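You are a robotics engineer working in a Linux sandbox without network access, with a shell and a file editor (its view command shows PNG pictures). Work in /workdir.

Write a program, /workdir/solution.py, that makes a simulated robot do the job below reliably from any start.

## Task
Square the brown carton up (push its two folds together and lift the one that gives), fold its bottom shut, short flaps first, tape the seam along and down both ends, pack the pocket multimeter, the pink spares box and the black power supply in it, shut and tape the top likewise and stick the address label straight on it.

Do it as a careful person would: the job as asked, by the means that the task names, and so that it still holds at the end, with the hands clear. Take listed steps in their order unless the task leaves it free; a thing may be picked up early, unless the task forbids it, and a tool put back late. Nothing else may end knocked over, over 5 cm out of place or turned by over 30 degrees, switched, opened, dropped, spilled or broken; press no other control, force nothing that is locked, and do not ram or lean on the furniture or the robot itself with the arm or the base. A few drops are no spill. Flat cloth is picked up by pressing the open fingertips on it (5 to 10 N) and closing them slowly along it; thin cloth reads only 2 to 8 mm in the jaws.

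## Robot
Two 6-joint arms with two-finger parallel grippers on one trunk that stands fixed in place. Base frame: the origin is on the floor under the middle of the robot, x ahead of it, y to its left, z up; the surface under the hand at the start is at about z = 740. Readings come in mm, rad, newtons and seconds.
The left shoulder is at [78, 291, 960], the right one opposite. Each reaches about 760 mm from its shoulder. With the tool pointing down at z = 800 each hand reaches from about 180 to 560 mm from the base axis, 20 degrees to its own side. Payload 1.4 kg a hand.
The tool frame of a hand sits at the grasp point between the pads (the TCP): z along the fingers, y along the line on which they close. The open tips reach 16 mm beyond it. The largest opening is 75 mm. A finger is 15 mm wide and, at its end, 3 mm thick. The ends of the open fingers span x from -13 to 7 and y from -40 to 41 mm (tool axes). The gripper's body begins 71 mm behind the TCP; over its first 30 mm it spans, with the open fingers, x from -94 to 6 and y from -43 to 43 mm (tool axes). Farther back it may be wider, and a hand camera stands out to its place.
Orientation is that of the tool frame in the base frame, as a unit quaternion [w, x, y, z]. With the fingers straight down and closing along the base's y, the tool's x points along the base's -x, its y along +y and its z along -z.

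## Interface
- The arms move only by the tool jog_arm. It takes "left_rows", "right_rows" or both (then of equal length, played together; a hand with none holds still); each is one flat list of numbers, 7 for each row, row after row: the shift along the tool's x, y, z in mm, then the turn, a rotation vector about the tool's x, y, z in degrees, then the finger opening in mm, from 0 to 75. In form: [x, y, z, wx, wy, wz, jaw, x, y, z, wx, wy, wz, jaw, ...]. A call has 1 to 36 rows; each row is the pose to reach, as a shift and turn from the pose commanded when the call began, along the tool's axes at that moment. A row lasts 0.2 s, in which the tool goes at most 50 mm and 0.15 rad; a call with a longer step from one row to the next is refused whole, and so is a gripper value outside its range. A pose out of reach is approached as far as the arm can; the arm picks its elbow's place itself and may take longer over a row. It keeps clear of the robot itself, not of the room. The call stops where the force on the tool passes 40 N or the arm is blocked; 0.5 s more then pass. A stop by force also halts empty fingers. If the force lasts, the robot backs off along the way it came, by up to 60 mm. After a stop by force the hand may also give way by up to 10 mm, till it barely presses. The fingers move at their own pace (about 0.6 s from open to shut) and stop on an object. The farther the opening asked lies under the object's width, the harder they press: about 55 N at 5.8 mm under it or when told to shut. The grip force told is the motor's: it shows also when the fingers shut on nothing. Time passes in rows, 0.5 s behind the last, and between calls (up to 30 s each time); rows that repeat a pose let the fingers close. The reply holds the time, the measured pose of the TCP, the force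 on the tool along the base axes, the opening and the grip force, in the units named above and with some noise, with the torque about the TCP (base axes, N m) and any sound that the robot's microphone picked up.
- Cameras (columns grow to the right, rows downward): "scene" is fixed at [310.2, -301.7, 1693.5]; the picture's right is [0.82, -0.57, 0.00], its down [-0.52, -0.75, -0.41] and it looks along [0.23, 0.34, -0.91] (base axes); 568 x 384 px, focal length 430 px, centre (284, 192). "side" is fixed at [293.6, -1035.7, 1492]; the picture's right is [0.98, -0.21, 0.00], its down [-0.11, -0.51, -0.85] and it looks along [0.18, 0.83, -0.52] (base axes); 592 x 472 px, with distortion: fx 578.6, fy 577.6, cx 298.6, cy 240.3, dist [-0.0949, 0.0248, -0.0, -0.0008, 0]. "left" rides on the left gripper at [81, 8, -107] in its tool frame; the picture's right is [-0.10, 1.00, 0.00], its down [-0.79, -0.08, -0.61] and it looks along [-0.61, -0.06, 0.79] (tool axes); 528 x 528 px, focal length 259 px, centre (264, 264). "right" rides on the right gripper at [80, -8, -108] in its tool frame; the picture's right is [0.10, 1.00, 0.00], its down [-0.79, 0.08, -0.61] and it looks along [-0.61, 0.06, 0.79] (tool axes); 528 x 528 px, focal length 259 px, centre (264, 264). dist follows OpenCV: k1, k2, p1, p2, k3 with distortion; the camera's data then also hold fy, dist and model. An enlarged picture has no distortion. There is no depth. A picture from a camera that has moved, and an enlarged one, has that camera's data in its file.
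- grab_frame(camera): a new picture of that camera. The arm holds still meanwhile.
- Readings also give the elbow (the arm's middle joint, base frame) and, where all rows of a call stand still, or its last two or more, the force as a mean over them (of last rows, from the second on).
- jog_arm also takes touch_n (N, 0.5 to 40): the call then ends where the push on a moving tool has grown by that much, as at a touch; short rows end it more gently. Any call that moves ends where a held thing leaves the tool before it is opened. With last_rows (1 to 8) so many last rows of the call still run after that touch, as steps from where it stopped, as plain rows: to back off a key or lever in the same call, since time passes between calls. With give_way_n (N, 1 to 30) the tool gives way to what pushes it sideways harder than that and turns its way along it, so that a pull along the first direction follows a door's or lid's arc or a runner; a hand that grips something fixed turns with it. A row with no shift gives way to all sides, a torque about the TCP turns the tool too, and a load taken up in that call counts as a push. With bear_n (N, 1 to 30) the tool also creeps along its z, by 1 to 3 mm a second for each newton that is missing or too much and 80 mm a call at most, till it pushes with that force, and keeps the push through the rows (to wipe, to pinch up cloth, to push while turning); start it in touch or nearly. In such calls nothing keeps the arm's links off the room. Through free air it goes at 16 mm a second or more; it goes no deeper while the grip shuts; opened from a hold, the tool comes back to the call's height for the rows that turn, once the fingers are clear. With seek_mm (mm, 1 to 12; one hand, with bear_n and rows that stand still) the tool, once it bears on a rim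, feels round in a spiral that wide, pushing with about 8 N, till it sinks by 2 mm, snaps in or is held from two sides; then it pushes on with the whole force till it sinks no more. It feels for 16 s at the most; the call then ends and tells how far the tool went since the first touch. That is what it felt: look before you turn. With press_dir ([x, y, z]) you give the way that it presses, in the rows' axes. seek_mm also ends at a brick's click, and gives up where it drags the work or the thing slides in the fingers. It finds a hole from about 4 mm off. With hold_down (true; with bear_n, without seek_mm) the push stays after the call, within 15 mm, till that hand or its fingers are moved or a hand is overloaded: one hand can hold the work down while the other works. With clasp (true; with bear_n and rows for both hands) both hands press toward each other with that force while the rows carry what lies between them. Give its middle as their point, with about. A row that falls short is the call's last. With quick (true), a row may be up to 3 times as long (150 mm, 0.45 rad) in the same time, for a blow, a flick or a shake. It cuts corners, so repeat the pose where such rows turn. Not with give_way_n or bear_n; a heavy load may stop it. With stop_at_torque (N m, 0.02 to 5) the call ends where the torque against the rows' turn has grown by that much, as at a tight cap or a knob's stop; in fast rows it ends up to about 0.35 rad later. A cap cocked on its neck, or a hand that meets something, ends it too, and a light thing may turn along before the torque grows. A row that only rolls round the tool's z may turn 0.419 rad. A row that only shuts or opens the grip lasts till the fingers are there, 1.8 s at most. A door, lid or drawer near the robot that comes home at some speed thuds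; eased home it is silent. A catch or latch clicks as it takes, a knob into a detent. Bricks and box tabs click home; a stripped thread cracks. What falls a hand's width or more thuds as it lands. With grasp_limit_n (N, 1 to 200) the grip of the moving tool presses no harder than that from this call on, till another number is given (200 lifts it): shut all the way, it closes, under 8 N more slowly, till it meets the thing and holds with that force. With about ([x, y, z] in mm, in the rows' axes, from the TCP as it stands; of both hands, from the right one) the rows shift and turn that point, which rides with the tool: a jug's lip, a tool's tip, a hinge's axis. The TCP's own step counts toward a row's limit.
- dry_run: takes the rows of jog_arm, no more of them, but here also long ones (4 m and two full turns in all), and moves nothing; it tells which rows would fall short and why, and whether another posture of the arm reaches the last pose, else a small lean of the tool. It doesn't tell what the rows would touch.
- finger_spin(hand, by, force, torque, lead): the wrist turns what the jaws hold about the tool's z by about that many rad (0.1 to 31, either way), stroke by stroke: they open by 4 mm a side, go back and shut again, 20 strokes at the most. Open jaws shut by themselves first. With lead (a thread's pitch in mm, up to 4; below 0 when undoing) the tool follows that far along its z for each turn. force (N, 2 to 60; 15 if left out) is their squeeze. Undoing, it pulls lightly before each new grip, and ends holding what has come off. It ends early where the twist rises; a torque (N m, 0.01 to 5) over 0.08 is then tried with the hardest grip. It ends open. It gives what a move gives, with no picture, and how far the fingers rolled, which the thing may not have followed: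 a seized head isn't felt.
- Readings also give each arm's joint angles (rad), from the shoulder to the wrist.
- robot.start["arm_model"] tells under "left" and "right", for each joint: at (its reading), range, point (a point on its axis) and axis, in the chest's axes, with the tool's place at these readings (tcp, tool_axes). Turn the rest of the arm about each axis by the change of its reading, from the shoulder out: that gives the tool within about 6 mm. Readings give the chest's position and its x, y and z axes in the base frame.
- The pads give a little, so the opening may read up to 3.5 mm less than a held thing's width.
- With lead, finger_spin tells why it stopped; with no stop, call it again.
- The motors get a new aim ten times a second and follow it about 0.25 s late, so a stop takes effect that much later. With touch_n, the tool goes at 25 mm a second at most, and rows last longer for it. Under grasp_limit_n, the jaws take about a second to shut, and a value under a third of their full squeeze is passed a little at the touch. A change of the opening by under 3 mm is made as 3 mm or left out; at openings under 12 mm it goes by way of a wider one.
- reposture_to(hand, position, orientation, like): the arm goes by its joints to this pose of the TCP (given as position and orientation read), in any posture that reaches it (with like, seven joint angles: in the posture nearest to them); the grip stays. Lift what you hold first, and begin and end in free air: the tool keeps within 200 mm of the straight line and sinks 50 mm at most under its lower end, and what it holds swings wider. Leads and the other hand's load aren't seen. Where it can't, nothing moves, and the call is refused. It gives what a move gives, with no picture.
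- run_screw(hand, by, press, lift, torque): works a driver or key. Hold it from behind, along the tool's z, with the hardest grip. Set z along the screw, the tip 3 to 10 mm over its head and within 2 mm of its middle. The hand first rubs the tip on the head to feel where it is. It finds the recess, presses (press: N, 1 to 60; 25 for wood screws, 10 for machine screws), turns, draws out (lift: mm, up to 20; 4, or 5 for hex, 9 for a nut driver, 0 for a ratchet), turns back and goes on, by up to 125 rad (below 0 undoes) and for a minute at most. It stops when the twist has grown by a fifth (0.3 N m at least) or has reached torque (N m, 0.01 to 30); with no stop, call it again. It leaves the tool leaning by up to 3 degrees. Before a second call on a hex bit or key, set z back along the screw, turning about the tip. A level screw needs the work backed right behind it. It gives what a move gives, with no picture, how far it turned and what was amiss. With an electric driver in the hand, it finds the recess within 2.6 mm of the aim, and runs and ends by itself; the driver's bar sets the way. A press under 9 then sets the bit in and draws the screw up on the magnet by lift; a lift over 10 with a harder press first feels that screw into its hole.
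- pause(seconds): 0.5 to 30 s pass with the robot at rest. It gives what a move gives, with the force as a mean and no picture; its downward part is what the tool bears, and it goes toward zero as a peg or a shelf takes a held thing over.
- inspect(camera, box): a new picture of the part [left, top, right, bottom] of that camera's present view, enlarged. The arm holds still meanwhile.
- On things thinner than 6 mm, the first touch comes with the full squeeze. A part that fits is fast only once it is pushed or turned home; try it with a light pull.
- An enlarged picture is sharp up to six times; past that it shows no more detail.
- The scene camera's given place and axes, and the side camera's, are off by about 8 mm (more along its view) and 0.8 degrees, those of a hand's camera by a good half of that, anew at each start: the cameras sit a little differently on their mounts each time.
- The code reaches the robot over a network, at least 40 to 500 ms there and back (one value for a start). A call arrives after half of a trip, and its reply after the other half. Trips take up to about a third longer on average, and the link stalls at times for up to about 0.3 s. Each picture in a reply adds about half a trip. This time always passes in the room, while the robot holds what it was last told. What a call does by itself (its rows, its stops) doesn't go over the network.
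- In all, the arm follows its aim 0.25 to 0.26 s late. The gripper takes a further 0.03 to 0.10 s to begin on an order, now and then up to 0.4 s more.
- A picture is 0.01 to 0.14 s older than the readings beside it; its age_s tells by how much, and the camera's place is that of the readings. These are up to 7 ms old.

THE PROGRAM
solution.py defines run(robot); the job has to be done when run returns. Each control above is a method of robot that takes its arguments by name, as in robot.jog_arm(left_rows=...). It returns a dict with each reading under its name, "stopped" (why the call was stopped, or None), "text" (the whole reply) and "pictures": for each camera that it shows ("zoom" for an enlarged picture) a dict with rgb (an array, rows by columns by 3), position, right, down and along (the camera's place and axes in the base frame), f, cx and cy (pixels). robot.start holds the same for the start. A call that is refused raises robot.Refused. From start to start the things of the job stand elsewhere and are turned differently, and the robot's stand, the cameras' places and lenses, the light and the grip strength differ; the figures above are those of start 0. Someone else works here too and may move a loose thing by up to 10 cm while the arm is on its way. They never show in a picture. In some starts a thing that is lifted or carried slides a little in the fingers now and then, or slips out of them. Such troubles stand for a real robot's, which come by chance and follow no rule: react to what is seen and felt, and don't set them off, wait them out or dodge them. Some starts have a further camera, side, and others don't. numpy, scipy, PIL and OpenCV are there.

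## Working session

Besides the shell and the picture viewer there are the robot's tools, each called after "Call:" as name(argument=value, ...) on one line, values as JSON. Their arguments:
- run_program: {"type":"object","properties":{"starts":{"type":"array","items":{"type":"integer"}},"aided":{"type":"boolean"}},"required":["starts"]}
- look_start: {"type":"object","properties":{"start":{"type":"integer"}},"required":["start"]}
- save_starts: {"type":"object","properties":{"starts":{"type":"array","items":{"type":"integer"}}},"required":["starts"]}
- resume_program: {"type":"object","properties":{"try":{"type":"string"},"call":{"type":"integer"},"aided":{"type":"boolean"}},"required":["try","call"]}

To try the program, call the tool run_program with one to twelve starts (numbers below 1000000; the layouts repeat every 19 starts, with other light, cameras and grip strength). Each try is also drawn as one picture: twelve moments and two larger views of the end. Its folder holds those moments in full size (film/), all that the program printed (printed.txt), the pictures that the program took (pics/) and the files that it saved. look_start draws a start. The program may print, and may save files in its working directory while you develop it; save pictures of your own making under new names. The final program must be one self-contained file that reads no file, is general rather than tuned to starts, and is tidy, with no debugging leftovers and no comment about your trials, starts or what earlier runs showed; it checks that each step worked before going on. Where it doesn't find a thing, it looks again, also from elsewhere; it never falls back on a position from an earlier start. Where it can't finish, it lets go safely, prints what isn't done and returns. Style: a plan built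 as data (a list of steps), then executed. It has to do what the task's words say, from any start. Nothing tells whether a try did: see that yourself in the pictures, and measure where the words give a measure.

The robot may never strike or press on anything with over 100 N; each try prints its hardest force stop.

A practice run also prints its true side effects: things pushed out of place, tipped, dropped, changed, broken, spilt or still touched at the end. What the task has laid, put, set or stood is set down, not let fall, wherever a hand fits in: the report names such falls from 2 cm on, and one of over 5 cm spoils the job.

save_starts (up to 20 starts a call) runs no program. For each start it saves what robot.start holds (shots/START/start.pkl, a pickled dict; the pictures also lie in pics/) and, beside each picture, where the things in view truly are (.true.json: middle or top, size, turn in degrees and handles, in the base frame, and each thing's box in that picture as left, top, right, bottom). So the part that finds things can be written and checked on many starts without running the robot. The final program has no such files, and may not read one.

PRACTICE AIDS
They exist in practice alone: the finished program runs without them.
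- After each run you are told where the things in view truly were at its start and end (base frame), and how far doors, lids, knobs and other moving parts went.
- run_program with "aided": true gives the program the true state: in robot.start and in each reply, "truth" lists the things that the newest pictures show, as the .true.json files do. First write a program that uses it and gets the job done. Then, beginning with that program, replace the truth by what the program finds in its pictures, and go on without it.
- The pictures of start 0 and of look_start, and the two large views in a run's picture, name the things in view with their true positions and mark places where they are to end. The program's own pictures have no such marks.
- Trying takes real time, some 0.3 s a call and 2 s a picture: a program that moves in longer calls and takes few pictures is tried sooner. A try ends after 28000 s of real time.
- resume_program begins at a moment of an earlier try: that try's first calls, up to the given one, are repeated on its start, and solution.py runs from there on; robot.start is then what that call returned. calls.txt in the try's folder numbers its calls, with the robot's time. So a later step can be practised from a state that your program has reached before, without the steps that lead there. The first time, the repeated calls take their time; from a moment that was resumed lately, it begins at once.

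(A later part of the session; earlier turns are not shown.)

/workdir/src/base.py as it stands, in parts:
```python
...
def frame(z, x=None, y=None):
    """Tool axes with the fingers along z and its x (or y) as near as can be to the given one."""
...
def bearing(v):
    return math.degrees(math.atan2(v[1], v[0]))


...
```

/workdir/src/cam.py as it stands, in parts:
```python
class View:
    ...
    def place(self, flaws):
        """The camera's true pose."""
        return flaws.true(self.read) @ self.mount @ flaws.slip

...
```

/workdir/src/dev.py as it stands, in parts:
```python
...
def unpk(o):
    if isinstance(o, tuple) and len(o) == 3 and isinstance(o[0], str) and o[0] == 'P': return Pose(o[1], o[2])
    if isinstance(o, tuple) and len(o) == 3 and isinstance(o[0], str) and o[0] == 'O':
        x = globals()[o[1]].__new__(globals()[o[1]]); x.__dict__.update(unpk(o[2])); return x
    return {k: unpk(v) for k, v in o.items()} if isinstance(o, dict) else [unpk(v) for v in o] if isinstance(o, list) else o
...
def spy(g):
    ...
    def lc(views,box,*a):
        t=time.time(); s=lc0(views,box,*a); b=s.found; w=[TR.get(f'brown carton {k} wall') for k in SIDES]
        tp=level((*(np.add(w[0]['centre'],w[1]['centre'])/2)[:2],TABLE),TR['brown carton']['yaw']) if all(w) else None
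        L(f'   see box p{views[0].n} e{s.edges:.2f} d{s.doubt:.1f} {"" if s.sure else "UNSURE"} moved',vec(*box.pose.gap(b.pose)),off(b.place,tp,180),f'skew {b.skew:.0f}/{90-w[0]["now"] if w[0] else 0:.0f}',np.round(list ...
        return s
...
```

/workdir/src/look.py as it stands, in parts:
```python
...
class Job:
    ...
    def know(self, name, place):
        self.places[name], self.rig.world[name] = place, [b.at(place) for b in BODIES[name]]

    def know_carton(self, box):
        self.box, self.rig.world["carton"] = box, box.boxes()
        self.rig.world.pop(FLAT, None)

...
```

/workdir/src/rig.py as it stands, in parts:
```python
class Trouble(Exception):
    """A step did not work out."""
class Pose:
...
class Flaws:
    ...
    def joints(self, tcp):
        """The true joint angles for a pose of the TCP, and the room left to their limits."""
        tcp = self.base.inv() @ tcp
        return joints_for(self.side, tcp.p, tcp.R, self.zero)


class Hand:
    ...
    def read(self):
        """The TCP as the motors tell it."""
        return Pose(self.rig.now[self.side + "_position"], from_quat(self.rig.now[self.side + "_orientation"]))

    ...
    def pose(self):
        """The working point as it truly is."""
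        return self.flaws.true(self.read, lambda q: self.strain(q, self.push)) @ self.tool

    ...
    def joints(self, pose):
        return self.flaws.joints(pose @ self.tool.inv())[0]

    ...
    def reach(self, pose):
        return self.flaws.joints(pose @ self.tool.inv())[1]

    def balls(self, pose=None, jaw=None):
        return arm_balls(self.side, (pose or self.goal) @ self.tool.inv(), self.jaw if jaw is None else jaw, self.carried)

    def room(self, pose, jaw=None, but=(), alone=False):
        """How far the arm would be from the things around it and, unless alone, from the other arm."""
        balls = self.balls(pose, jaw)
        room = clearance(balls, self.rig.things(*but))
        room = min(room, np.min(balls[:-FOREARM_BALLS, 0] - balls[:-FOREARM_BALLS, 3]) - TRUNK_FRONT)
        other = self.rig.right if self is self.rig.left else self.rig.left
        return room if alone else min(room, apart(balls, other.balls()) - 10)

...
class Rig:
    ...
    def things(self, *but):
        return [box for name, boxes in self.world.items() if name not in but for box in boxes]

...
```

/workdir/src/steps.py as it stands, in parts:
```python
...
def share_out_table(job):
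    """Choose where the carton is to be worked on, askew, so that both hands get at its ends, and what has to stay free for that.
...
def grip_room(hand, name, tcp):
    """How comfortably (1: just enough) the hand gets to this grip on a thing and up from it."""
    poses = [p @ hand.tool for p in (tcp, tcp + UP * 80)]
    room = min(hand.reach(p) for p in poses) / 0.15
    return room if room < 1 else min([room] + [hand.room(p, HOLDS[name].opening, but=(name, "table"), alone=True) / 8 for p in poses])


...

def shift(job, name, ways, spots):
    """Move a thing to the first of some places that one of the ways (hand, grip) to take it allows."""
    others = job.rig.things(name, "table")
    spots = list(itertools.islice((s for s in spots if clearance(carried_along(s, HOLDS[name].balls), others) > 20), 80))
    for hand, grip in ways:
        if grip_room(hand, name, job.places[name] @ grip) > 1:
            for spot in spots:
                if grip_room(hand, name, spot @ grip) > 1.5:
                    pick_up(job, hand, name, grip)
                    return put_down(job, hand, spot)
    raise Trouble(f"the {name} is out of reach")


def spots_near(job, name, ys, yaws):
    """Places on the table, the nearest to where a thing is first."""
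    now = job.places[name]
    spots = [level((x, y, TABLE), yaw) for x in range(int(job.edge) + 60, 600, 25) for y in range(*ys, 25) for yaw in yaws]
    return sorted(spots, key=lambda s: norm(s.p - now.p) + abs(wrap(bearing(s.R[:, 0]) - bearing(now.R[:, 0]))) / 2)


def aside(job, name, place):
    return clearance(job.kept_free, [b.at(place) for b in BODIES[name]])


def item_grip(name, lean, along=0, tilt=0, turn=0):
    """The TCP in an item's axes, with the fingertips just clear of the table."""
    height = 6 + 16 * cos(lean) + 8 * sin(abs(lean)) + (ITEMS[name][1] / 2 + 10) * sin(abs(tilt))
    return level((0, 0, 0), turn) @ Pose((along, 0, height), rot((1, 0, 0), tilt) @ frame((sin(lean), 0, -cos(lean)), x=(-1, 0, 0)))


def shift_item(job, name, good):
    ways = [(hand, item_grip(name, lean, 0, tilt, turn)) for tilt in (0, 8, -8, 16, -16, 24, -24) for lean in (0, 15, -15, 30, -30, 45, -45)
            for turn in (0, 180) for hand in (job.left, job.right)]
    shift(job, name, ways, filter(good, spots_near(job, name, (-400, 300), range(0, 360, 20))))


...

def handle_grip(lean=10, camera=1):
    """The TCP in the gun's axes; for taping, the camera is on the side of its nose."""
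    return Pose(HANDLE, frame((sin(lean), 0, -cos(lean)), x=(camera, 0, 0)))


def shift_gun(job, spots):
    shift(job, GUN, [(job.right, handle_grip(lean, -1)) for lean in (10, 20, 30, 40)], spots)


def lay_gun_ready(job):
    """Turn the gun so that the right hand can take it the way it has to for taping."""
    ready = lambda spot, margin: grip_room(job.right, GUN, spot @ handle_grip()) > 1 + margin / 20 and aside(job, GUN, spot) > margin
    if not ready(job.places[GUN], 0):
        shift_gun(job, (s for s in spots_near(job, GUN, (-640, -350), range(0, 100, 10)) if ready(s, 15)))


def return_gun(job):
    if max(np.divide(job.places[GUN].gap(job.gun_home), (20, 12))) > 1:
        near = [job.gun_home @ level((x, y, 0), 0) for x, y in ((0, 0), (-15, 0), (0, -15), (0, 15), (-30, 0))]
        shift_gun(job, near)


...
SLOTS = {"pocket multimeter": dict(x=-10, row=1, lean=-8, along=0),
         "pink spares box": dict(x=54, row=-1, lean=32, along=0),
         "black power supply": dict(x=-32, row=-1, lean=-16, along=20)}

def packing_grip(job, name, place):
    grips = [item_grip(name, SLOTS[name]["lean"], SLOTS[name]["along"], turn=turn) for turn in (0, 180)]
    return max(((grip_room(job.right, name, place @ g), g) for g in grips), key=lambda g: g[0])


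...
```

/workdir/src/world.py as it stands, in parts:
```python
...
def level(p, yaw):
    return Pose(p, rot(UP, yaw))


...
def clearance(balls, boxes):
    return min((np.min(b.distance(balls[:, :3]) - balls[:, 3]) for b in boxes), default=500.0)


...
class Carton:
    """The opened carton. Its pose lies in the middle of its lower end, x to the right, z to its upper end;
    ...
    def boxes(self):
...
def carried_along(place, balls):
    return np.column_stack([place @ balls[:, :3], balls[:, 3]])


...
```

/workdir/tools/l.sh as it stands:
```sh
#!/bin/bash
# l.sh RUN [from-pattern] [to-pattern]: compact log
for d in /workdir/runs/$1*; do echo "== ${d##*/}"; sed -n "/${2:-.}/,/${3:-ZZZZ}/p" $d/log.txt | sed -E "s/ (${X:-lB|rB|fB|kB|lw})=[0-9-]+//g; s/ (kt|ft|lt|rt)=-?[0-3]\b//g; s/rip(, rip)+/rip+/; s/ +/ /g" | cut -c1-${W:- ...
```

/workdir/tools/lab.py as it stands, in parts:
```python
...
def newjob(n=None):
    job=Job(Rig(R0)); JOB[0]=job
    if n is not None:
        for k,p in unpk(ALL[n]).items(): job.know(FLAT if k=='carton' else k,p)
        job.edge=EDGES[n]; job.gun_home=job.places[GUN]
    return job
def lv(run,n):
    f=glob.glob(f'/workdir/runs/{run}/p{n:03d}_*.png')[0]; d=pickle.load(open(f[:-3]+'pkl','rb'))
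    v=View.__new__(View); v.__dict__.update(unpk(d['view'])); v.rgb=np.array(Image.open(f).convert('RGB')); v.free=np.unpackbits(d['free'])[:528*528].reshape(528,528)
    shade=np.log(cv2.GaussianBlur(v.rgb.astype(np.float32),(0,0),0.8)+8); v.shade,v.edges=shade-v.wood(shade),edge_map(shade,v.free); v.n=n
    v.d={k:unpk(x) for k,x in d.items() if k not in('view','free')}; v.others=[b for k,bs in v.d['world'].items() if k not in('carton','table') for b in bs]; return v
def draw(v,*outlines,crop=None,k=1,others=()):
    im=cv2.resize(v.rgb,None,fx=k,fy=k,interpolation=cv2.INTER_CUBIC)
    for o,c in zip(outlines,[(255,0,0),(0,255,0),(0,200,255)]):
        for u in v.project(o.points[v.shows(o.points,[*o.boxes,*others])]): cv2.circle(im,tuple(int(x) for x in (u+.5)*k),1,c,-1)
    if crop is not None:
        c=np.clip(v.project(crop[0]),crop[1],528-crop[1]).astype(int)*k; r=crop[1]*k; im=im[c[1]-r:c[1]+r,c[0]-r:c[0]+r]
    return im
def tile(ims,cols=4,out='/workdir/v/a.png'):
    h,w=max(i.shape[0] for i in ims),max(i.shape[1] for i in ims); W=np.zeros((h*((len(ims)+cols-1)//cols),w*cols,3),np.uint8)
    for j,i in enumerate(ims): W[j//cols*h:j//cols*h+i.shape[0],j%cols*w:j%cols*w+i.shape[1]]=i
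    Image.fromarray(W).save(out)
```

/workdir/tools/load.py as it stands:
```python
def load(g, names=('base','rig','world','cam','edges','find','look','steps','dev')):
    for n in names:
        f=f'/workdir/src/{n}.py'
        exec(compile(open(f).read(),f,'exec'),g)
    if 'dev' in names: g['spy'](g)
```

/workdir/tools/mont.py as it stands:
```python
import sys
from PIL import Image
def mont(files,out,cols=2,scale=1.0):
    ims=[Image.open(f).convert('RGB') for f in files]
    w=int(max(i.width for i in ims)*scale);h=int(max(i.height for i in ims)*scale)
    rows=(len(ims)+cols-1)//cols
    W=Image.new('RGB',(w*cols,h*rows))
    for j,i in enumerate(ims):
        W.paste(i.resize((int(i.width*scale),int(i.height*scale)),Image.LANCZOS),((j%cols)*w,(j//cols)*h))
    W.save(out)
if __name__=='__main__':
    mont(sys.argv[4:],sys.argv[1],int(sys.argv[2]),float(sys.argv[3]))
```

```bash
cd /workdir; tools/l.sh 052 | sed -E 's/ lm[-0-9,]+ F[-0-9,]+ (rm.*) C .*/ \1/;' | awk '/^tape/||/see|MARK|TROUBLE|!!|took/' | cut -c1-110; tools/l.sh 052 'MARK tape' 'MARK up' | grep -E "clasp|roll"; ls runs/052_start0/p*png | tr '\n' ' ' | sed 's/runs.052_start0.//g'
```

```text
 see gun p1 e0.69 c0.47 d0.1 moved [9.5 0.1] err [-3.3 -2.7] 0.7
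took tape gun 21.8 rm0,0,1 F0,-1,1
 see box p3 e0.40 d0.2 moved [2.9 0. ] err [-4.7 -1.8] -0.6 skew 4/3 [92 89 46 52] 1s
tape [133.5 -0.1 -53.8] rm0,0,0 F3,-3,-4
tape [125. -0.6 -53.2] rm2,-3,1 F5,-5,-2
tape [123.5 -0.3 -5.6] rip+ rm1,-2,-1 F-1,-2,-6
tape [103.5 0.1 22.7] rm0,0,2 F4,-2,-4
tape [105.8 2.2 16.8] rip rm3,0,3 F-2,1,4
tape [102.8 4.8 17.9] rm16,-9,2 F2,-1,6
tape [12.5 1.9 17. ] rip+ rm3,0,2 F3,-1,8
tape [-92.9 1. 14. ] rip+ rm-1,3,-1 F1,-1,4
tape [-101.1 0.8 13.3] rip rm-2,3,-2 F1,0,3
tape [-107.5 1.3 13.6] rm-1,3,-2 F0,-2,1
tape [-135.1 0.4 -8.3] rm-17,16,-24 F-1,1,-1
tape [-127.5 3.4 -7.7] rip rm-1,5,0 F-5,5,-6
tape [-127.3 3.3 -53.8] rip rm0,5,0 F-7,4,-1
tape [-206.5 2.6 -54.5] rm1,3,3 F0,-1,-6
 see gun p6 e0.68 c0.43 d0.1 moved [1.4 0.3] err [-1.2 -0.8] 1.1
 see box p7 e0.40 d0.1 moved [0.6 0.4] err [-2.1 -1.6] -0.0 skew 2/3 [ 92 88 114 86] 2s
MARK tape call 215 t=587
 see box p9 e0.37 d0.4 moved [1.7 0.4] err [-3.8 -1.6] 0.3 skew 5/3 [ 92 88 110 82] 2s
 see box p11 e0.57 d0.1 moved [5.3 2.2] err [-0.7 -1.7] 0.5 skew -2/3 [0 1 0 1] 1s
 see box p11 e0.07 d0.3 UNSURE moved [9.2 1.4] err [ 2.8 -0.9] 1.3 skew 2/3 [1 0 0 4] 1s
MARK up call 233 t=641
 see multimeter p13 e0.46 c0.43 d0.3 moved [1.5 0.5] err [ 1. -0.3] 0.1
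took pocket multimeter 54.9 rm-1,0,0 F1,0,0
 see multimeter p16 e0.48 c0.27 d0.3 UNSURE moved [2.7 0.2] err [-3.1 0.6] -0.1
 see multimeter p17 e0.49 c0.58 d0.5 moved [1.2 0.5] err [-1.7 -0.4] 0.2
 see multimeter p18 e0.39 c0.57 d0.3 moved [3.1 0.4] err [ 1.4 -0.6] -0.2
took pocket multimeter 0.0 rm-1,0,1 F-1,-1,0
TROUBLE pm the pocket multimeter is not in the fingers
MARK trouble call 256 t=698
clasp lm-6,9,-13 F-10,11,1 rm5,-1,2 F8,-9,3 C 372 -205 866 -42 90
roll lm-4,6,-11 F-6,5,-3 rm5,-7,-6 F9,-8,-1 C 354 -227 890 -44 98
roll lm-3,4,-10 F-6,8,-2 rm5,-7,-5 F3,-7,0 C 492 -117 822 -53 83
roll lm-2,7,-10 F-4,8,-1 rm6,-7,-5 F8,-10,-1 C 457 -158 851 -63 91
roll lm-3,6,-8 F-5,10,1 rm3,-9,-6 F4,-8,0 C 465 -155 829 -64 92
roll lm0,4,-4 F-7,12,3 rm4,-10,-7 F2,-9,0 C 501 -135 791 -63 90
roll lm0,0,-1 F1,-1,-2 rm-1,0,0 F0,0,0 C 500 -133 790 -63 90
p001_right.png p002_held_right.png p003_left.png p004_held_right.png p005_held_right.png p006_right.png p007_left.png p008_right.png p009_left.png p010_right.png p011_left.png p012_right.png p013_left.png p014_held_left.png p015_held_left.png p016_left.png p017_left.png p018_right.png 
```

```bash
cd /workdir; d=runs/052_start0; python3 tools/mont.py v/a.png 3 1.0 $d/p008_right.png $d/p018_right.png $d/s019_trouble_scene.png; cat > /tmp/w/a.py <<'E'
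exec(open('/workdir/tools/lab.py').read())
m=pickle.load(open('/workdir/runs/052_start0/mark_trouble.pkl','rb')); h=unpk(m['hands'])['right']; print(h.goal.p,h.goal.R[:,2],h.tool.p,m['now']['right_position'],m['now']['text'][-400:]); print(unpk(m['state'])['places']['pocket multimeter'].p, h.flaws.base.p, np.degrees(h.flaws.zero))
E
python3 /tmp/w/a.py
```

```text
[353.2  73.3 763. ] [-0.1  0.1 -1. ] [0. 0. 0.] [357.2, 68.4, 765.0] , -0.3]
right_mean force: [-0.78, -0.6, 0.41]
right_wrist_torque: [0.01, 0.04, 0.01]
right_grip_width: 0.0
right_finger_force: 10.1
right_joint angles: [0.744, 1.063, 0.0, 1.124, 1.007, 1.41, 1.457]
right_elbow: [243.9, -130.1, 1088.1]
right joints allow a turn about the tool's z of: [0.524, -3.665]
chest position: [-0.0, -0.1, 960.0]
chest axes: [[1.0, 0.0, 0.0], [0.0, 1.0, 0.0], [0.0, 0.0, 1.0]]
[353.2  73.3 740. ] [ 5.2 -0.2 -3.9] [ 0.3  0.1 -0.4 -1.4  0.4 -0.9]
```

View /workdir/v/a.png

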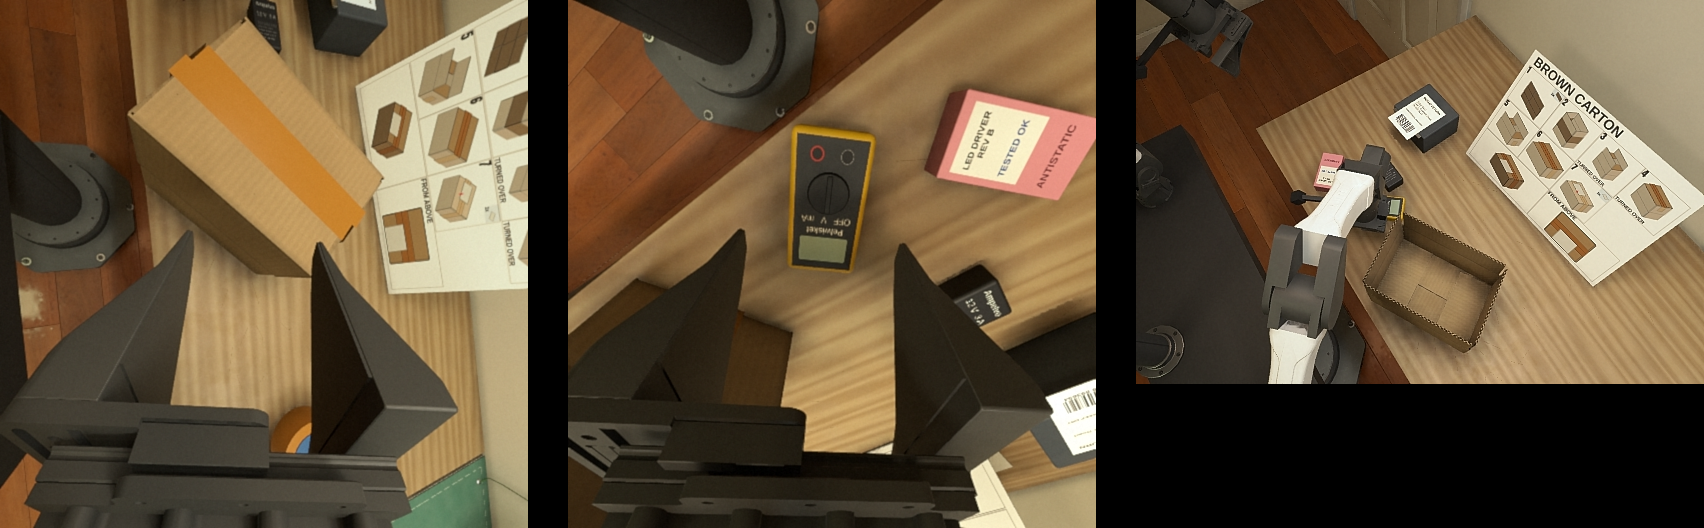

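```bash
cd /workdir; cat > /tmp/w/a.py <<'E'
exec(open('/workdir/tools/lab.py').read())
ims=[]
F=[('052_start0',2),('052_start0',4),('052_start0',14)]+[(f.split('/')[-2],int(f.split('/')[-1][1:4])) for f in sorted(glob.glob('/workdir/runs/050_start10/p*held*png'))[::2]]
for run,n in F[:6]:
    v=lv(run,n); h=v.d['hands'][v.side]; tcp=v.pose@(v.mount@h.flaws.slip).inv(); place=tcp@h.tool@HOLDS[h.held].point.inv()
    o=LOOKS[h.held].at(place); im=draw(v,o); im[v.free==0]=im[v.free==0]//2+60; ims.append(im)
tile(ims,3)
E
python3 /tmp/w/a.py
```

```text
(no output)
```

View /workdir/v/a.png

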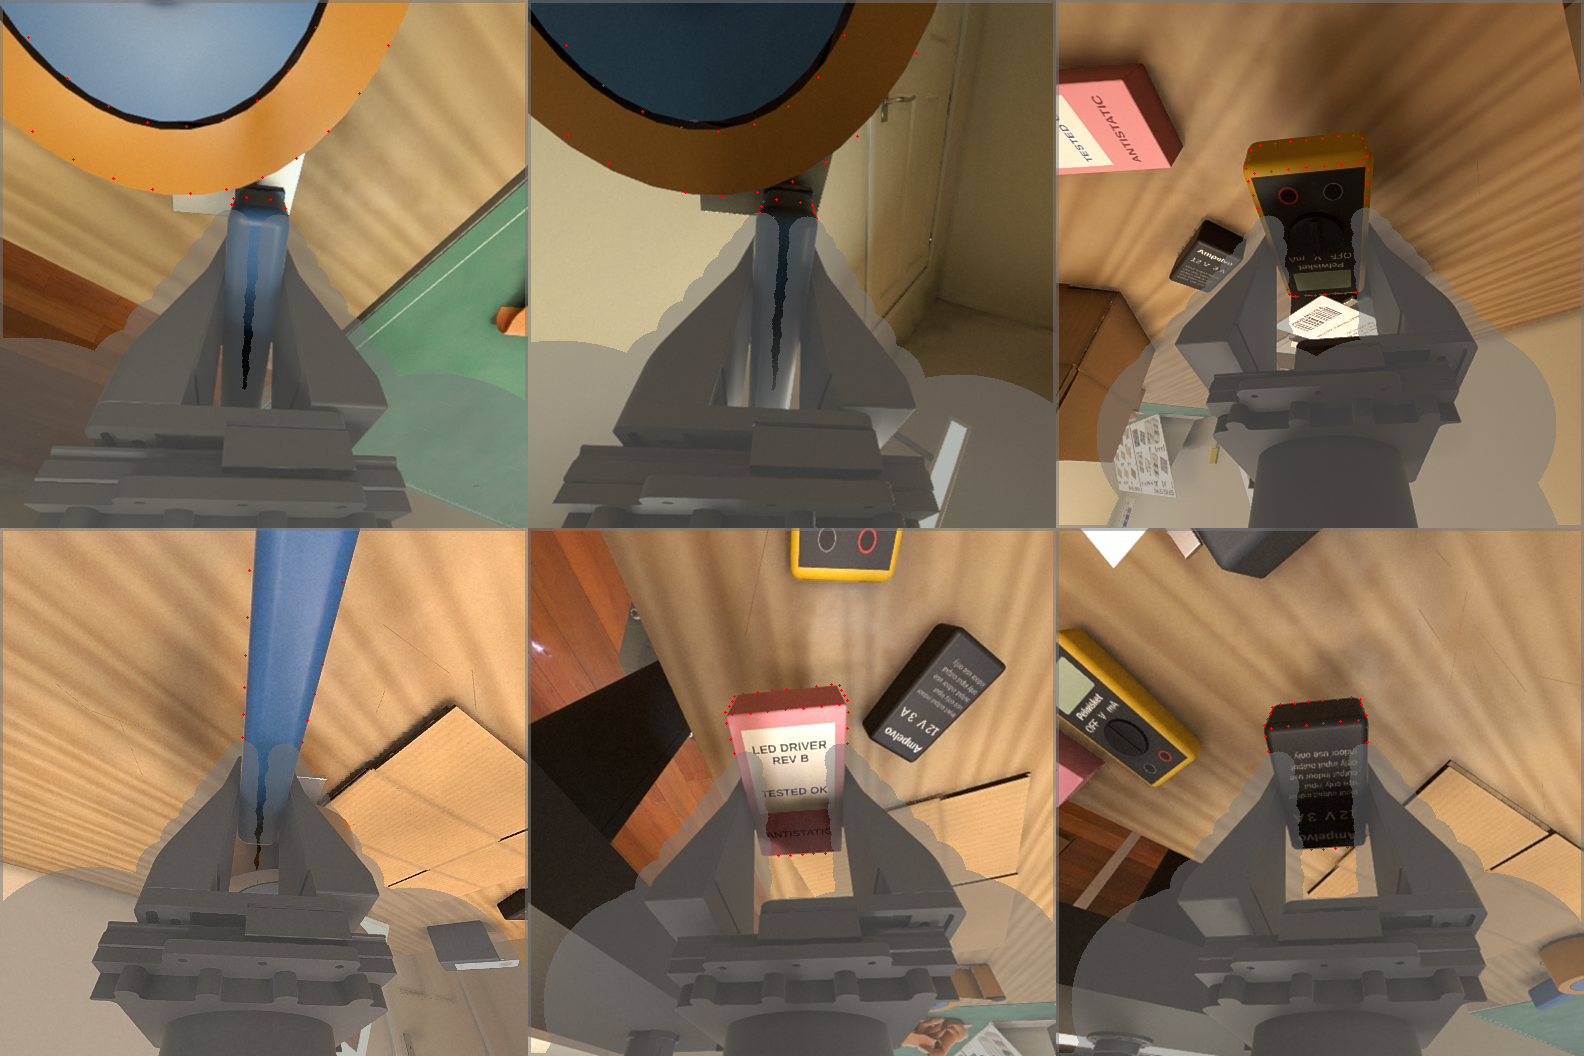

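```bash
cd /workdir; cat > /tmp/w/a.py <<'E'
exec(open('/workdir/tools/lab.py').read())
M,P,S=ITEMS
def why(hand,name,tcp):
    poses=[p@hand.tool for p in (tcp,tcp+UP*80)]; r=min(hand.reach(p) for p in poses)
    c={k:min(clearance(hand.balls(p,HOLDS[name].opening),b) for p in poses) for k,b in hand.rig.world.items() if k not in(name,'table')}; k=min(c,key=c.get)
    return f'r{r:.2f} {k.split()[-1]}{c[k]:.0f}'
for n in range(19):
    job=newjob(n); share_out_table(job); del job.rig.world[FLAT]; job.know_carton(Carton(job.work[ON_BOTTOM],ON_BOTTOM)); out=f'{n}:'
    for name in ITEMS:
        ways=[(grip_room(hand,name,job.places[name]@item_grip(name,lean,al,tilt,turn)),hand.side[0],lean,al,tilt,turn) for tilt in (0,16,-16) for lean in (0,15,-15,30,-30,45,-45) for al in(0,) for turn in (0,180) for hand in (job.left,job.right)]
        b=max(ways); g=packing_grip(job,name,job.places[name])
        out+=f' | {name.split()[-1][:3]} {job.places[name].p[:2].round()} pack {g[0]:.1f} any {b[0]:.1f}'+(' '+why(job.left,name,job.places[name]@item_grip(name,*b[2:])) if b[0]<1 else '')
    spots=[level((x,y,TABLE),yaw) for x in range(int(job.edge)+60,600,25) for y in range(-600,300,50) for yaw in range(0,360,30)]
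    print(out)
E
python3 /tmp/w/a.py
```

```text
0: | mul [516. 271.] pack -22.6 any 5.8 | box [389. 198.] pack 1.8 any 6.6 | sup [501. 120.] pack -0.9 any 4.8
1: | mul [311. 192.] pack 0.3 any 5.7 | box [278.  38.] pack -0.2 any 3.9 | sup [399. -10.] pack 0.1 any 0.3 r-0.54 box-9
2: | mul [504.  32.] pack 0.4 any 2.1 | box [356.  53.] pack 4.5 any 6.4 | sup [612.   7.] pack -12.5 any 0.3 r0.04 label-3
3: | mul [281. 144.] pack 0.9 any 0.6 r-0.34 box9 | box [283.  43.] pack -0.7 any 4.9 | sup [408.  39.] pack -1.8 any 2.5
4: | mul [271.  73.] pack 1.0 any 1.8 | box [249. -14.] pack -2.9 any 0.9 r0.14 stand4 | sup [408. 108.] pack -2.7 any 3.3
5: | mul [314.  98.] pack -1.4 any 2.7 | box [327. -11.] pack -2.0 any 2.6 | sup [ 549. -103.] pack -5.7 any -0.4 r-2.82 carton-7
6: | mul [326. 247.] pack -6.5 any 4.5 | box [354. 121.] pack 3.3 any 6.0 | sup [389.  15.] pack -0.3 any 1.8
7: | mul [553. 270.] pack -18.0 any 4.8 | box [387. 138.] pack 2.2 any 5.8 | sup [516. 125.] pack -5.0 any 5.2
8: | mul [406. 294.] pack -15.8 any 5.9 | box [390. 145.] pack 1.8 any 6.5 | sup [537. 118.] pack -4.7 any 3.7
9: | mul [390.  99.] pack -2.3 any 3.2 | box [222. -18.] pack -1.5 any 1.8 | sup [363. -24.] pack -1.8 any 1.0 r0.15 carton5
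10: | mul [382. 202.] pack -4.6 any 5.5 | box [331.  70.] pack 1.0 any 1.6 | sup [424.  75.] pack -6.7 any 3.5
11: | mul [227. 108.] pack -1.9 any 1.0 r0.15 label-35 | box [227.  11.] pack -0.2 any 0.9 r0.14 label8 | sup [521.  86.] pack -4.9 any 3.0
12: | mul [448.   5.] pack -2.3 any 0.3 r0.04 carton-29 | box [451. 190.] pack -11.6 any 7.0 | sup [654. -39.] pack -5.0 any 1.5
13: | mul [395. 242.] pack -4.8 any 6.1 | box [491.  78.] pack -1.7 any 5.9 | sup [551. 206.] pack -6.4 any 5.8
14: | mul [423. 127.] pack -1.9 any 4.5 | box [405.  15.] pack -0.6 any 1.9 | sup [630. -21.] pack -4.0 any 2.4
15: | mul [522. 100.] pack -4.8 any 4.7 | box [474. -19.] pack -2.5 any 0.9 r0.14 carton2 | sup [679. -35.] pack -5.1 any 0.3 r-2.00 carton25
16: | mul [457. 198.] pack -10.6 any 6.9 | box [360.  77.] pack 5.3 any 5.5 | sup [459.  17.] pack -4.4 any 1.6
17: | mul [535. 186.] pack -12.7 any 6.0 | box [387.  54.] pack 2.1 any 5.2 | sup [521.  17.] pack -3.7 any 4.6
18: | mul [399.  55.] pack 1.1 any 3.8 | box [338. 233.] pack -0.3 any 5.1 | sup [553. -10.] pack 0.1 any 2.2
```

```bash
cd /workdir; python3 - <<'E'
p='src/steps.py'; s=open(p).read()
old=s[s.index('def shift(job'):s.index('def spots_near')]
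new='''def shift(job, name, ways, spots):
    """Move a thing to the first of some places that one of the ways (hand, grip) to take it allows, a roomy way if there is one."""
    others = job.rig.things(name, "table")
    spots = list(itertools.islice((s for s in spots if clearance(carried_along(s, HOLDS[name].balls), others) > 20), 250))
    ways = [(grip_room(hand, name, job.places[name] @ grip), hand, grip) for hand, grip in ways]
    for least, most in ((1.5, math.inf), (1.0, 1.5), (0.6, 1.0)):
        fair = [(hand, grip) for room, hand, grip in ways if least < room <= most][:25]
        for spot, (hand, grip) in itertools.product(spots, fair):
            if grip_room(hand, name, spot @ grip) > 1.3:
                pick_up(job, hand, name, grip)
                return put_down(job, hand, spot)
    raise Trouble(f"the {name} is out of reach")


'''
s=s.replace(old,new)
old=s[s.index('def shift_item'):s.index('def handle_grip')]
new='''def item_ways(job, name, tilts=(0, 8, -8, 16, -16, 24, -24)):
    return [(hand, item_grip(name, lean, 0, tilt, turn)) for tilt in tilts for lean in (0, 15, -15, 30, -30, 45, -45, 58, -58)
            for turn in (0, 180) for hand in (job.left, job.right)]


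def shift_item(job, name, good):
    shift(job, name, item_ways(job, name), filter(good, spots_near(job, name, (-400, 300), range(0, 360, 20))))


def handy(job, name, place):
    """Whether a hand can take an item from this place while the carton stands open at the work place."""
    world = job.rig.world
    job.rig.world = {**world, FLAT: Carton(job.work[ON_BOTTOM], ON_BOTTOM).boxes()}
    found = any(grip_room(hand, name, place @ grip) > 1.6 for hand, grip in item_ways(job, name, (0, 8, -8)))
    job.rig.world = world
    return found


def make_room(job):
    """Move the items aside that lie in the way of the work, or that the carton would be in the way of."""
    for name in sorted(ITEMS, key=lambda name: abs(job.places[name].p[0] - 450)):
        if aside(job, name, job.places[name]) < 0 or not handy(job, name, job.places[name]):
            shift_item(job, name, lambda spot: aside(job, name, spot) > 15 and handy(job, name, spot))


'''
s=s.replace(old,new)
s=s.replace('''def handle_grip(lean=10, camera=1):
    """The TCP in the gun's axes; for taping, the camera is on the side of its nose."""
    return Pose(HANDLE, frame((sin(lean), 0, -cos(lean)), x=(camera, 0, 0)))''','''def handle_grip(lean=10, camera=1, tilt=0):
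    """The TCP in the gun's axes; for taping, the camera is on the side of its nose."""
    return Pose(HANDLE, rot((1, 0, 0), tilt) @ frame((sin(lean), 0, -cos(lean)), x=(camera, 0, 0)))''')
s=s.replace("[(job.right, handle_grip(lean, -1)) for lean in (10, 20, 30, 40)]","[(job.right, handle_grip(lean, -1, tilt)) for tilt in (0, 6, -6, 12, -12) for lean in (10, 20, 30, 40, 50)]")
open(p,'w').write(s)
E
cat > /tmp/w/a.py <<'E'
exec(open('/workdir/tools/lab.py').read())
log=[]
def pick_up(job,hand,name,grip): log.append(f'{hand.side[0]}:{name.split()[-1][:3]}({grip_room(hand,name,job.places[name]@grip):.1f})')
def put_down(job,hand,spot): job.know(NAME[0],spot); log.append(str(spot.p[:2].astype(int)))
NAME=[0]; sh=shift
def shift(job,name,*a): NAME[0]=name; sh(job,name,*a)
for n in ([int(a) for a in sys.argv[1:]] or range(19)):
    job=newjob(n); log.clear(); t=time.time()
    try:
        share_out_table(job); lay_gun_ready(job); make_room(job); log.append('|'); job.know_carton(Carton(job.work[ON_BOTTOM],ON_BOTTOM))
        for name in ITEMS:
            if packing_grip(job, name, job.places[name])[0] < 1: shift_item(job, name, lambda spot: packing_grip(job, name, spot)[0] > 1.8)
            del job.rig.world[name]
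        return_gun(job)
    except Trouble as e: log.append(str(e))
    print(n,f'{time.time()-t:.0f}s',*log)
E
(python3 /tmp/w/a.py 0 1 2 3 4 5 6 7 8 9 > /tmp/w/f1.txt 2>&1 & python3 /tmp/w/a.py 10 11 12 13 14 15 16 17 18 > /tmp/w/f2.txt 2>&1; wait); cat /tmp/w/f1.txt /tmp/w/f2.txt
```

```text
Still running in the background as job /tmp/bash_jobs.1000/b5b6d07b9708 (pid 8180).
```

```bash
cd /workdir; kill -- -$(cat /tmp/bash_jobs.1000/b5b6d07b9708/pid); cat /tmp/w/f1.txt /tmp/w/f2.txt; uptime; cat > /tmp/w/b.py <<'E'
exec(open('/workdir/tools/lab.py').read())
job=newjob(1); share_out_table(job); M,P,S=ITEMS
t=time.time(); print(handy(job,S,job.places[S]),time.time()-t)
t=time.time(); print(handy(job,S,level((300,100,TABLE),0)),time.time()-t)
t=time.time(); [job.left.reach(job.left.goal) for _ in range(100)]; print((time.time()-t)*10,'ms reach')
t=time.time(); [job.left.room(job.left.goal,60,alone=True) for _ in range(100)]; print((time.time()-t)*10,'ms room', len(job.left.balls()), len(job.rig.things()))
t=time.time(); [aside(job,S,job.places[S]) for _ in range(100)]; print((time.time()-t)*10,'ms aside')
t=time.time(); item_ways(job,S); print((time.time()-t)*1000,'ms ways')
E
timeout 100 python3 /tmp/w/b.py
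```

```text
 16:23:44 up  5:44,  0 users,  load average: 2.08, 1.80, 1.11
False 0.06076550483703613
False 0.08042311668395996
0.03783464431762695 ms reach
0.5905628204345703 ms room 206 17
0.0695490837097168 ms aside
8.377552032470703 ms ways
```

```bash
cd /workdir; python3 - <<'E'
p='src/steps.py'; s=open(p).read()
old=s[s.index('def shift(job'):s.index('def spots_near')]
new='''def shift(job, name, ways, spots):
    """Move a thing to the first of some places that one of the ways (hand, grip) to take it allows, a roomy way if there is one."""
    others = job.rig.things(name, "table")
    spots = (s for s in spots if clearance(carried_along(s, HOLDS[name].balls), others) > 20)
    ways = [(grip_room(hand, name, job.places[name] @ grip), hand, grip) for hand, grip in ways]
    for (least, most), spots in zip(((1.5, math.inf), (1.0, 1.5), (0.6, 1.0)), itertools.tee(itertools.islice(spots, 300), 3)):
        fair = [(hand, grip) for room, hand, grip in ways if least < room <= most][:25]
        for spot in spots if fair else ():
            for hand, grip in fair:
                if grip_room(hand, name, spot @ grip) > 1.3:
                    pick_up(job, hand, name, grip)
                    return put_down(job, hand, spot)
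    raise Trouble(f"the {name} is out of reach")


'''
s=s.replace(old,new)
old=s[s.index('def item_ways'):s.index('def make_room')]
new='''def item_ways(job, name, tilts, leans):
    return [(hand, item_grip(name, lean, 0, tilt, turn)) for tilt in tilts for lean in leans
            for turn in (0, 180) for hand in (job.left, job.right)]


def shift_item(job, name, good):
    ways = item_ways(job, name, (0, 8, -8, 16, -16, 24, -24), (0, 15, -15, 30, -30, 45, -45, 58, -58))
    shift(job, name, ways, filter(good, spots_near(job, name, (-400, 300), range(0, 360, 20))))


def handiness(job, name):
    """A test of whether a hand can take an item from a place while the carton stands open at the work place."""
    ways, carton = item_ways(job, name, (0,), (0, 20, -20, 40, -40)), Carton(job.work[ON_BOTTOM], ON_BOTTOM).boxes()
    return lambda place: any(grip_room(hand, name, place @ grip) > 1.4 and clearance(hand.balls(place @ grip @ hand.tool, 75), carton) > 12
                             for hand, grip in ways)


'''
s=s.replace(old,new)
s=s.replace('''        if aside(job, name, job.places[name]) < 0 or not handy(job, name, job.places[name]):
            shift_item(job, name, lambda spot: aside(job, name, spot) > 15 and handy(job, name, spot))''','''        handy = handiness(job, name)
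        if aside(job, name, job.places[name]) < 0 or not handy(job.places[name]):
            shift_item(job, name, lambda spot: aside(job, name, spot) > 15 and handy(spot))''')
open(p,'w').write(s)
E
sed -i "s/print(n,f'{time.time()-t:.0f}s',\*log)/print(n,f'{time.time()-t:.0f}s',*log,flush=True)/" /tmp/w/a.py; cp /tmp/w/a.py tools/moves.py
(timeout 400 python3 tools/moves.py 0 1 2 3 4 5 6 7 8 9 > /tmp/w/f1.txt 2>&1 & timeout 400 python3 tools/moves.py 10 11 12 13 14 15 16 17 18 > /tmp/w/f2.txt 2>&1; wait); cat /tmp/w/f1.txt /tmp/w/f2.txt
```

```text
0 2s r:gun(3.3) [ 535 -515] | l:mul(5.8) [410  50] l:sup(1.8) [410 100] r:gun(1.7) [ 533 -537]
1 3s l:sup(3.3) [414 125] l:box(3.8) [239 150] | l:mul(1.5) [314  50] l:box(2.0) [264 150] l:sup(3.3) [414 100]
2 1s r:gun(4.1) [ 520 -565] l:mul(3.3) [495  75] l:box(3.7) [370 150] the black power supply is out of reach
3 19s r:gun(4.3) [ 515 -565] l:sup(2.2) [515  50] l:box(4.1) [290 250] l:mul(0.7) [565 150] | l:mul(1.8) [340  50] l:box(1.9) [265 250] l:sup(2.0) [365  50] r:gun(2.2) [ 510 -553]
4 6s r:gun(1.7) [ 435 -615] l:mul(1.8) [260 125] l:box(1.8) [260 225] | l:mul(2.6) [260 100] l:box(2.7) [260 225] l:sup(2.6) [385 100] r:gun(2.7) [ 422 -537]
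5 9s r:gun(4.3) [ 379 -640] r:sup(3.7) [429 150] l:box(3.2) [254 175] l:mul(2.2) [354 200] | l:mul(2.2) [354  75] l:sup(2.0) [379 125] r:gun(3.4) [ 569 -639]
6 7s r:gun(4.6) [ 510 -565] l:sup(2.5) [260 150] | l:mul(4.2) [260  25] l:sup(4.6) [260 150] r:gun(2.4) [ 530 -571]
7 7s r:gun(4.9) [ 535 -515] | the pocket multimeter is out of reach
8 2s r:gun(4.0) [ 525 -515] | l:mul(5.9) [350  50] l:sup(1.6) [425 100] r:gun(2.1) [ 541 -450]
9 6s l:sup(2.1) [285 150] l:box(1.8) [235 225] | l:mul(1.6) [385 100] l:box(1.9) [260 250] l:sup(3.4) [285 150]
10 2s r:gun(3.4) [ 515 -515] l:sup(1.9) [490 100] l:box(4.2) [290 175] | l:mul(1.8) [365  75] l:sup(1.6) [415 100] r:gun(1.8) [ 502 -457]
11 28s r:gun(5.0) [ 466 -615] l:sup(2.4) [516  75] l:mul(0.7) [241 150] l:box(0.8) [366 200] | l:mul(1.4) [ 266 -275] l:box(1.7) [316 225] r:sup(1.8) [ 241 -200] r:gun(1.6) [ 464 -589]
12 4s r:gun(2.2) [ 520 -565] l:mul(5.5) [520  75] l:sup(1.1) [570 200] | l:mul(2.2) [395  50] l:box(2.3) [420 175] l:sup(2.2) [420 100] r:gun(2.9) [ 652 -519]
13 2s r:gun(4.0) [ 530 -490] | l:mul(4.2) [380 100] l:box(5.9) [480  50] l:sup(3.1) [430 100] r:gun(2.0) [ 514 -483]
14 12s r:gun(2.1) [ 506 -590] l:box(4.2) [406 225] the black power supply is out of reach
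15 9s r:gun(2.9) [ 505 -565] l:box(3.1) [405 150] r:sup(2.0) [455 250] | r:mul(1.9) [ 505 -375] l:box(2.3) [405 150] l:sup(3.7) [430 100] r:gun(3.2) [ 598 -545]
16 3s r:gun(6.3) [ 505 -590] l:sup(4.4) [480  75] l:box(3.9) [305 125] | l:mul(5.2) [330  25] l:box(4.0) [305 125] r:gun(2.1) [ 499 -619]
17 2s r:gun(2.6) [ 500 -565] l:box(3.7) [425 150] l:sup(4.7) [525  25] | l:mul(2.2) [375  50] l:sup(5.0) [450  25] r:gun(2.6) [ 605 -553]
18 10s r:gun(4.5) [ 431 -540] l:mul(2.9) [456 275] l:sup(2.2) [406 175] l:box(1.4) [331 250] | l:mul(1.9) [281 150] l:box(2.3) [306 225] l:sup(3.7) [356 125] r:gun(3.6) [ 427 -538]
```

```bash
cd /workdir; cat > /tmp/w/b.py <<'E'
exec(open('/workdir/tools/lab.py').read())
M,P,S=ITEMS
def why(hand,name,tcp):
    poses=[p@hand.tool for p in (tcp,tcp+UP*80)]; r=[hand.reach(p) for p in poses]
    c={k:min(clearance(hand.balls(p,HOLDS[name].opening),b) for p in poses) for k,b in hand.rig.world.items() if k not in(name,'table')}; k=min(c,key=c.get)
    return f'r{r[0]:.2f},{r[1]:.2f} {k.split()[-1]}{c[k]:.0f} q{np.degrees(hand.joints(poses[0])).astype(int)}'
for n in (2,14):
    job=newjob(n); share_out_table(job); del job.rig.world[M], job.rig.world[P]
    if n==14: job.know(M,job.places[M])
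    W=[(grip_room(hand,S,job.places[S]@item_grip(S,lean,0,tilt,turn)),hand.side,lean,0,tilt,turn) for tilt in (0,8,-8,16,-16,24,-24) for lean in (0,15,-15,30,-30,45,-45,58,-58) for turn in (0,180) for hand in (job.left,job.right)]
    print(n,job.places[S].p,bearing(job.places[S].R[:,0]),job.edge)
    for w in sorted(W)[::-1][:4]: print('  ',round(w[0],1),w[1:],why(job.rig.hands[w[1]],S,job.places[S]@item_grip(S,*w[2:])))
E
timeout 100 python3 /tmp/w/b.py
```

```text
2 [612.   7. 740.] 117.0 310
   0.5 ('left', 30, 0, 24, 180) r0.51,0.33 label4 q[ 31  68  53  21  91 -38]
   0.3 ('left', 30, 0, 16, 180) r0.24,0.04 label-3 q[ 29  73  40  32  85 -36]
   0.1 ('left', 58, 0, 24, 180) r1.01,1.17 label1 q[ 25  60  85 -24  69 -39]
   0.0 ('left', 45, 0, 16, 180) r0.96,0.83 label0 q[ 26  63  68   3  74 -36]
14 [630. -21. 740.] -130.00000000000003 296
   3.2 ('right', 45, 0, -24, 180) r0.95,0.91 carton26 q[ 28  63  70  -2  90 -31]
   2.6 ('right', 45, 0, -16, 180) r0.86,0.73 carton21 q[ 26  64  65   3  83 -27]
   2.0 ('right', 45, 0, -8, 180) r0.68,0.55 carton16 q[ 24  67  59   9  77 -23]
   1.3 ('right', 45, 0, 0, 180) r0.48,0.36 carton11 q[ 22  71  52  15  70 -20]
```

```bash
cd /workdir; python3 - <<'E'
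p='src/steps.py'; s=open(p).read()
old=s[s.index('def shift(job'):s.index('def spots_near')]
new='''def shift(job, name, ways, spots, *tests):
    """Move a thing to the first of some places that passes a test, the first test if can be, by a roomy way (hand, grip) to hold it."""
    others, holds = job.rig.things(name, "table"), HOLDS[name].balls
    spots = [s for s in spots if clearance(carried_along(s, holds), others) > 20]
    ways = [(grip_room(hand, name, job.places[name] @ grip), hand, grip) for hand, grip in ways]
    for least, most in ((1.5, math.inf), (1.0, 1.5), (0.6, 1.0)):
        fair = [(hand, grip) for room, hand, grip in ways if least < room <= most]
        fair = fair[::1 + len(fair) // 20]
        for good, spot in itertools.product(tests, spots if fair else ()):
            if any(hand.reach(spot @ grip @ hand.tool) > 0.2 for hand, grip in fair) and good(spot):
                for hand, grip in fair:
                    if grip_room(hand, name, spot @ grip) > 1.3:
                        pick_up(job, hand, name, grip)
                        return put_down(job, hand, spot)
    raise Trouble(f"the {name} is out of reach")


'''
s=s.replace(old,new)
old=s[s.index('def item_ways'):s.index('def handle_grip')]
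new='''def item_ways(job, name, tilts, leans, alongs=(0,)):
    return [(hand, item_grip(name, lean, along, tilt, turn)) for along in alongs for tilt in tilts for lean in leans
            for turn in (0, 180) for hand in (job.left, job.right)]


def shift_item(job, name, *tests):
    ways = item_ways(job, name, (0, 8, -8, 16, -16, 24, -24), (0, 15, -15, 30, -30, 45, -45, 58, -58), (0, 22, -22))
    shift(job, name, ways, spots_near(job, name, (-440, 300), range(0, 360, 20)), *tests)


def make_room(job, name):
    """Move an item aside if it lies in the way of the work, or if the carton would be in the way of taking it."""
    carton = Carton(job.work[ON_BOTTOM], ON_BOTTOM).boxes()
    any_way, for_packing = item_ways(job, name, (0,), (0, 20, -20, 40, -40)), [(job.right, g) for g in packing_grips(name)]

    def fine(ways, margin, place):
        return aside(job, name, place) > margin and any(
            grip_room(hand, name, place @ grip) > 1.4 + margin / 30 and clearance(hand.balls(place @ grip @ hand.tool, 75), carton) > 12
            for hand, grip in ways)

    if not fine(any_way, 0, job.places[name]):
        shift_item(job, name, functools.partial(fine, for_packing, 15), functools.partial(fine, any_way, 15))


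'''
s=s.replace(old,new)
s=s.replace('''def shift_gun(job, spots):
    shift(job, GUN, [(job.right, handle_grip(lean, -1, tilt)) for tilt in (0, 6, -6, 12, -12) for lean in (10, 20, 30, 40, 50)], spots)''','''def shift_gun(job, spots, good):
    ways = [(job.right, handle_grip(lean, -1, tilt)) for tilt in (0, 6, -6, 12, -12) for lean in (10, 20, 30, 40, 50)]
    shift(job, GUN, ways, spots, good)''')
s=s.replace("shift_gun(job, (s for s in spots_near(job, GUN, (-640, -350), range(0, 100, 10)) if ready(s, 15)))","shift_gun(job, spots_near(job, GUN, (-640, -350), range(0, 100, 10)), lambda spot: ready(spot, 15))")
s=s.replace("shift_gun(job, near)","shift_gun(job, near, bool)")
s=s.replace('''def packing_grip(job, name, place):
    grips = [item_grip(name, SLOTS[name]["lean"], SLOTS[name]["along"], turn=turn) for turn in (0, 180)]
    return max(((grip_room(job.right, name, place @ g), g) for g in grips), key=lambda g: g[0])
''','''def packing_grips(name):
    return [item_grip(name, SLOTS[name]["lean"], SLOTS[name]["along"], turn=turn) for turn in (0, 180)]


def packing_grip(job, name, place):
    return max(((grip_room(job.right, name, place @ g), g) for g in packing_grips(name)), key=lambda g: g[0])
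''')
s=s.replace("shift_item(job, name, lambda spot: packing_grip(job, name, spot)[0] > 1.8)","shift_item(job, name, *(lambda spot, least=least: packing_grip(job, name, spot)[0] > least for least in (1.8, 1.3)))")
open(p,'w').write(s)
p='tools/moves.py'; s=open(p).read()
s=s.replace("make_room(job);","[make_room(job,k) for k in sorted(ITEMS,key=lambda name: abs(job.places[name].p[0] - 450))];").replace("lambda spot: packing_grip(job, name, spot)[0] > 1.8)","*(lambda spot, least=least: packing_grip(job, name, spot)[0] > least for least in (1.8, 1.3)))")
open(p,'w').write(s)
E
(timeout 500 python3 tools/moves.py 0 1 2 3 4 5 6 7 8 9 > /tmp/w/f1.txt 2>&1 & timeout 500 python3 tools/moves.py 10 11 12 13 14 15 16 17 18 > /tmp/w/f2.txt 2>&1; wait); cat /tmp/w/f1.txt /tmp/w/f2.txt | sed -E 's/r:gun\([0-9.]+\) \[[-0-9 ]+\]/G/g'
```

```text
0 5s G | l:mul(3.3) [360  85] l:sup(1.8) [410 110] G
1 18s l:sup(3.3) [439 135] l:box(3.8) [239 135] | l:mul(2.4) [339  60] l:box(2.0) [264 135] l:sup(3.7) [389 110]
2 12s G l:mul(3.3) [495  60] l:box(3.1) [370 135] l:sup(1.1) [520 160] | r:mul(3.0) [ 395 -365] l:sup(2.4) [420  85] G
3 21s G r:sup(4.2) [515  35] l:box(2.0) [290 260] l:mul(0.8) [240 160] | l:mul(2.1) [265 110] l:box(2.2) [265 260] l:sup(2.3) [390  35] G
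4 14s G l:mul(1.8) [310 135] l:box(1.9) [310 235] | l:mul(1.9) [310 110] l:sup(3.1) [410 110] G
5 17s G r:sup(2.6) [429 135] l:box(3.8) [254 185] r:mul(1.7) [354 185] | l:mul(1.5) [329  60] l:sup(1.5) [379 110] G
6 12s G l:sup(2.5) [260 160] | l:mul(4.2) [260  35] l:sup(4.6) [260 160] G
7 7s G | l:mul(3.2) [360  35] l:sup(3.5) [410 110] G
8 6s G | l:mul(3.9) [400  35] l:sup(1.6) [425  85] G
9 10s l:sup(2.5) [260 160] r:box(1.6) [310 235] | l:mul(1.6) [385 110]
10 9s G r:sup(2.0) [ 290 -440] l:box(3.1) [290 210] | l:mul(1.5) [365 110] G
11 21s G l:sup(2.0) [516  85] l:mul(0.7) [241 135] l:box(1.6) [341 210] | l:mul(1.6) [ 266 -290] l:sup(1.6) [ 266 -215] G
12 10s G l:mul(3.8) [520  85] l:sup(1.1) [595 210] | r:mul(3.1) [420  35] l:box(3.2) [420 160] l:sup(2.4) [420  85] G
13 8s G | l:mul(4.0) [380 110] l:box(3.7) [455  85] l:sup(3.1) [405 110] G
14 6s G r:box(5.3) [406 235] the black power supply is out of reach
15 8s G l:box(3.2) [405 135] r:sup(3.2) [505 235] | r:mul(3.0) [ 405 -365] l:sup(3.1) [405 110] G
16 12s G r:sup(3.4) [505  60] l:box(3.9) [355 135] | l:mul(3.0) [305  35] l:sup(2.5) [480  10] G
17 10s G l:box(3.7) [350 135] l:sup(4.7) [525  35] | l:mul(2.4) [400  35] l:sup(4.6) [475  10] G
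18 10s G r:mul(2.6) [ 256 -365] r:sup(3.6) [256 160] | l:box(4.9) [356 210] G
```

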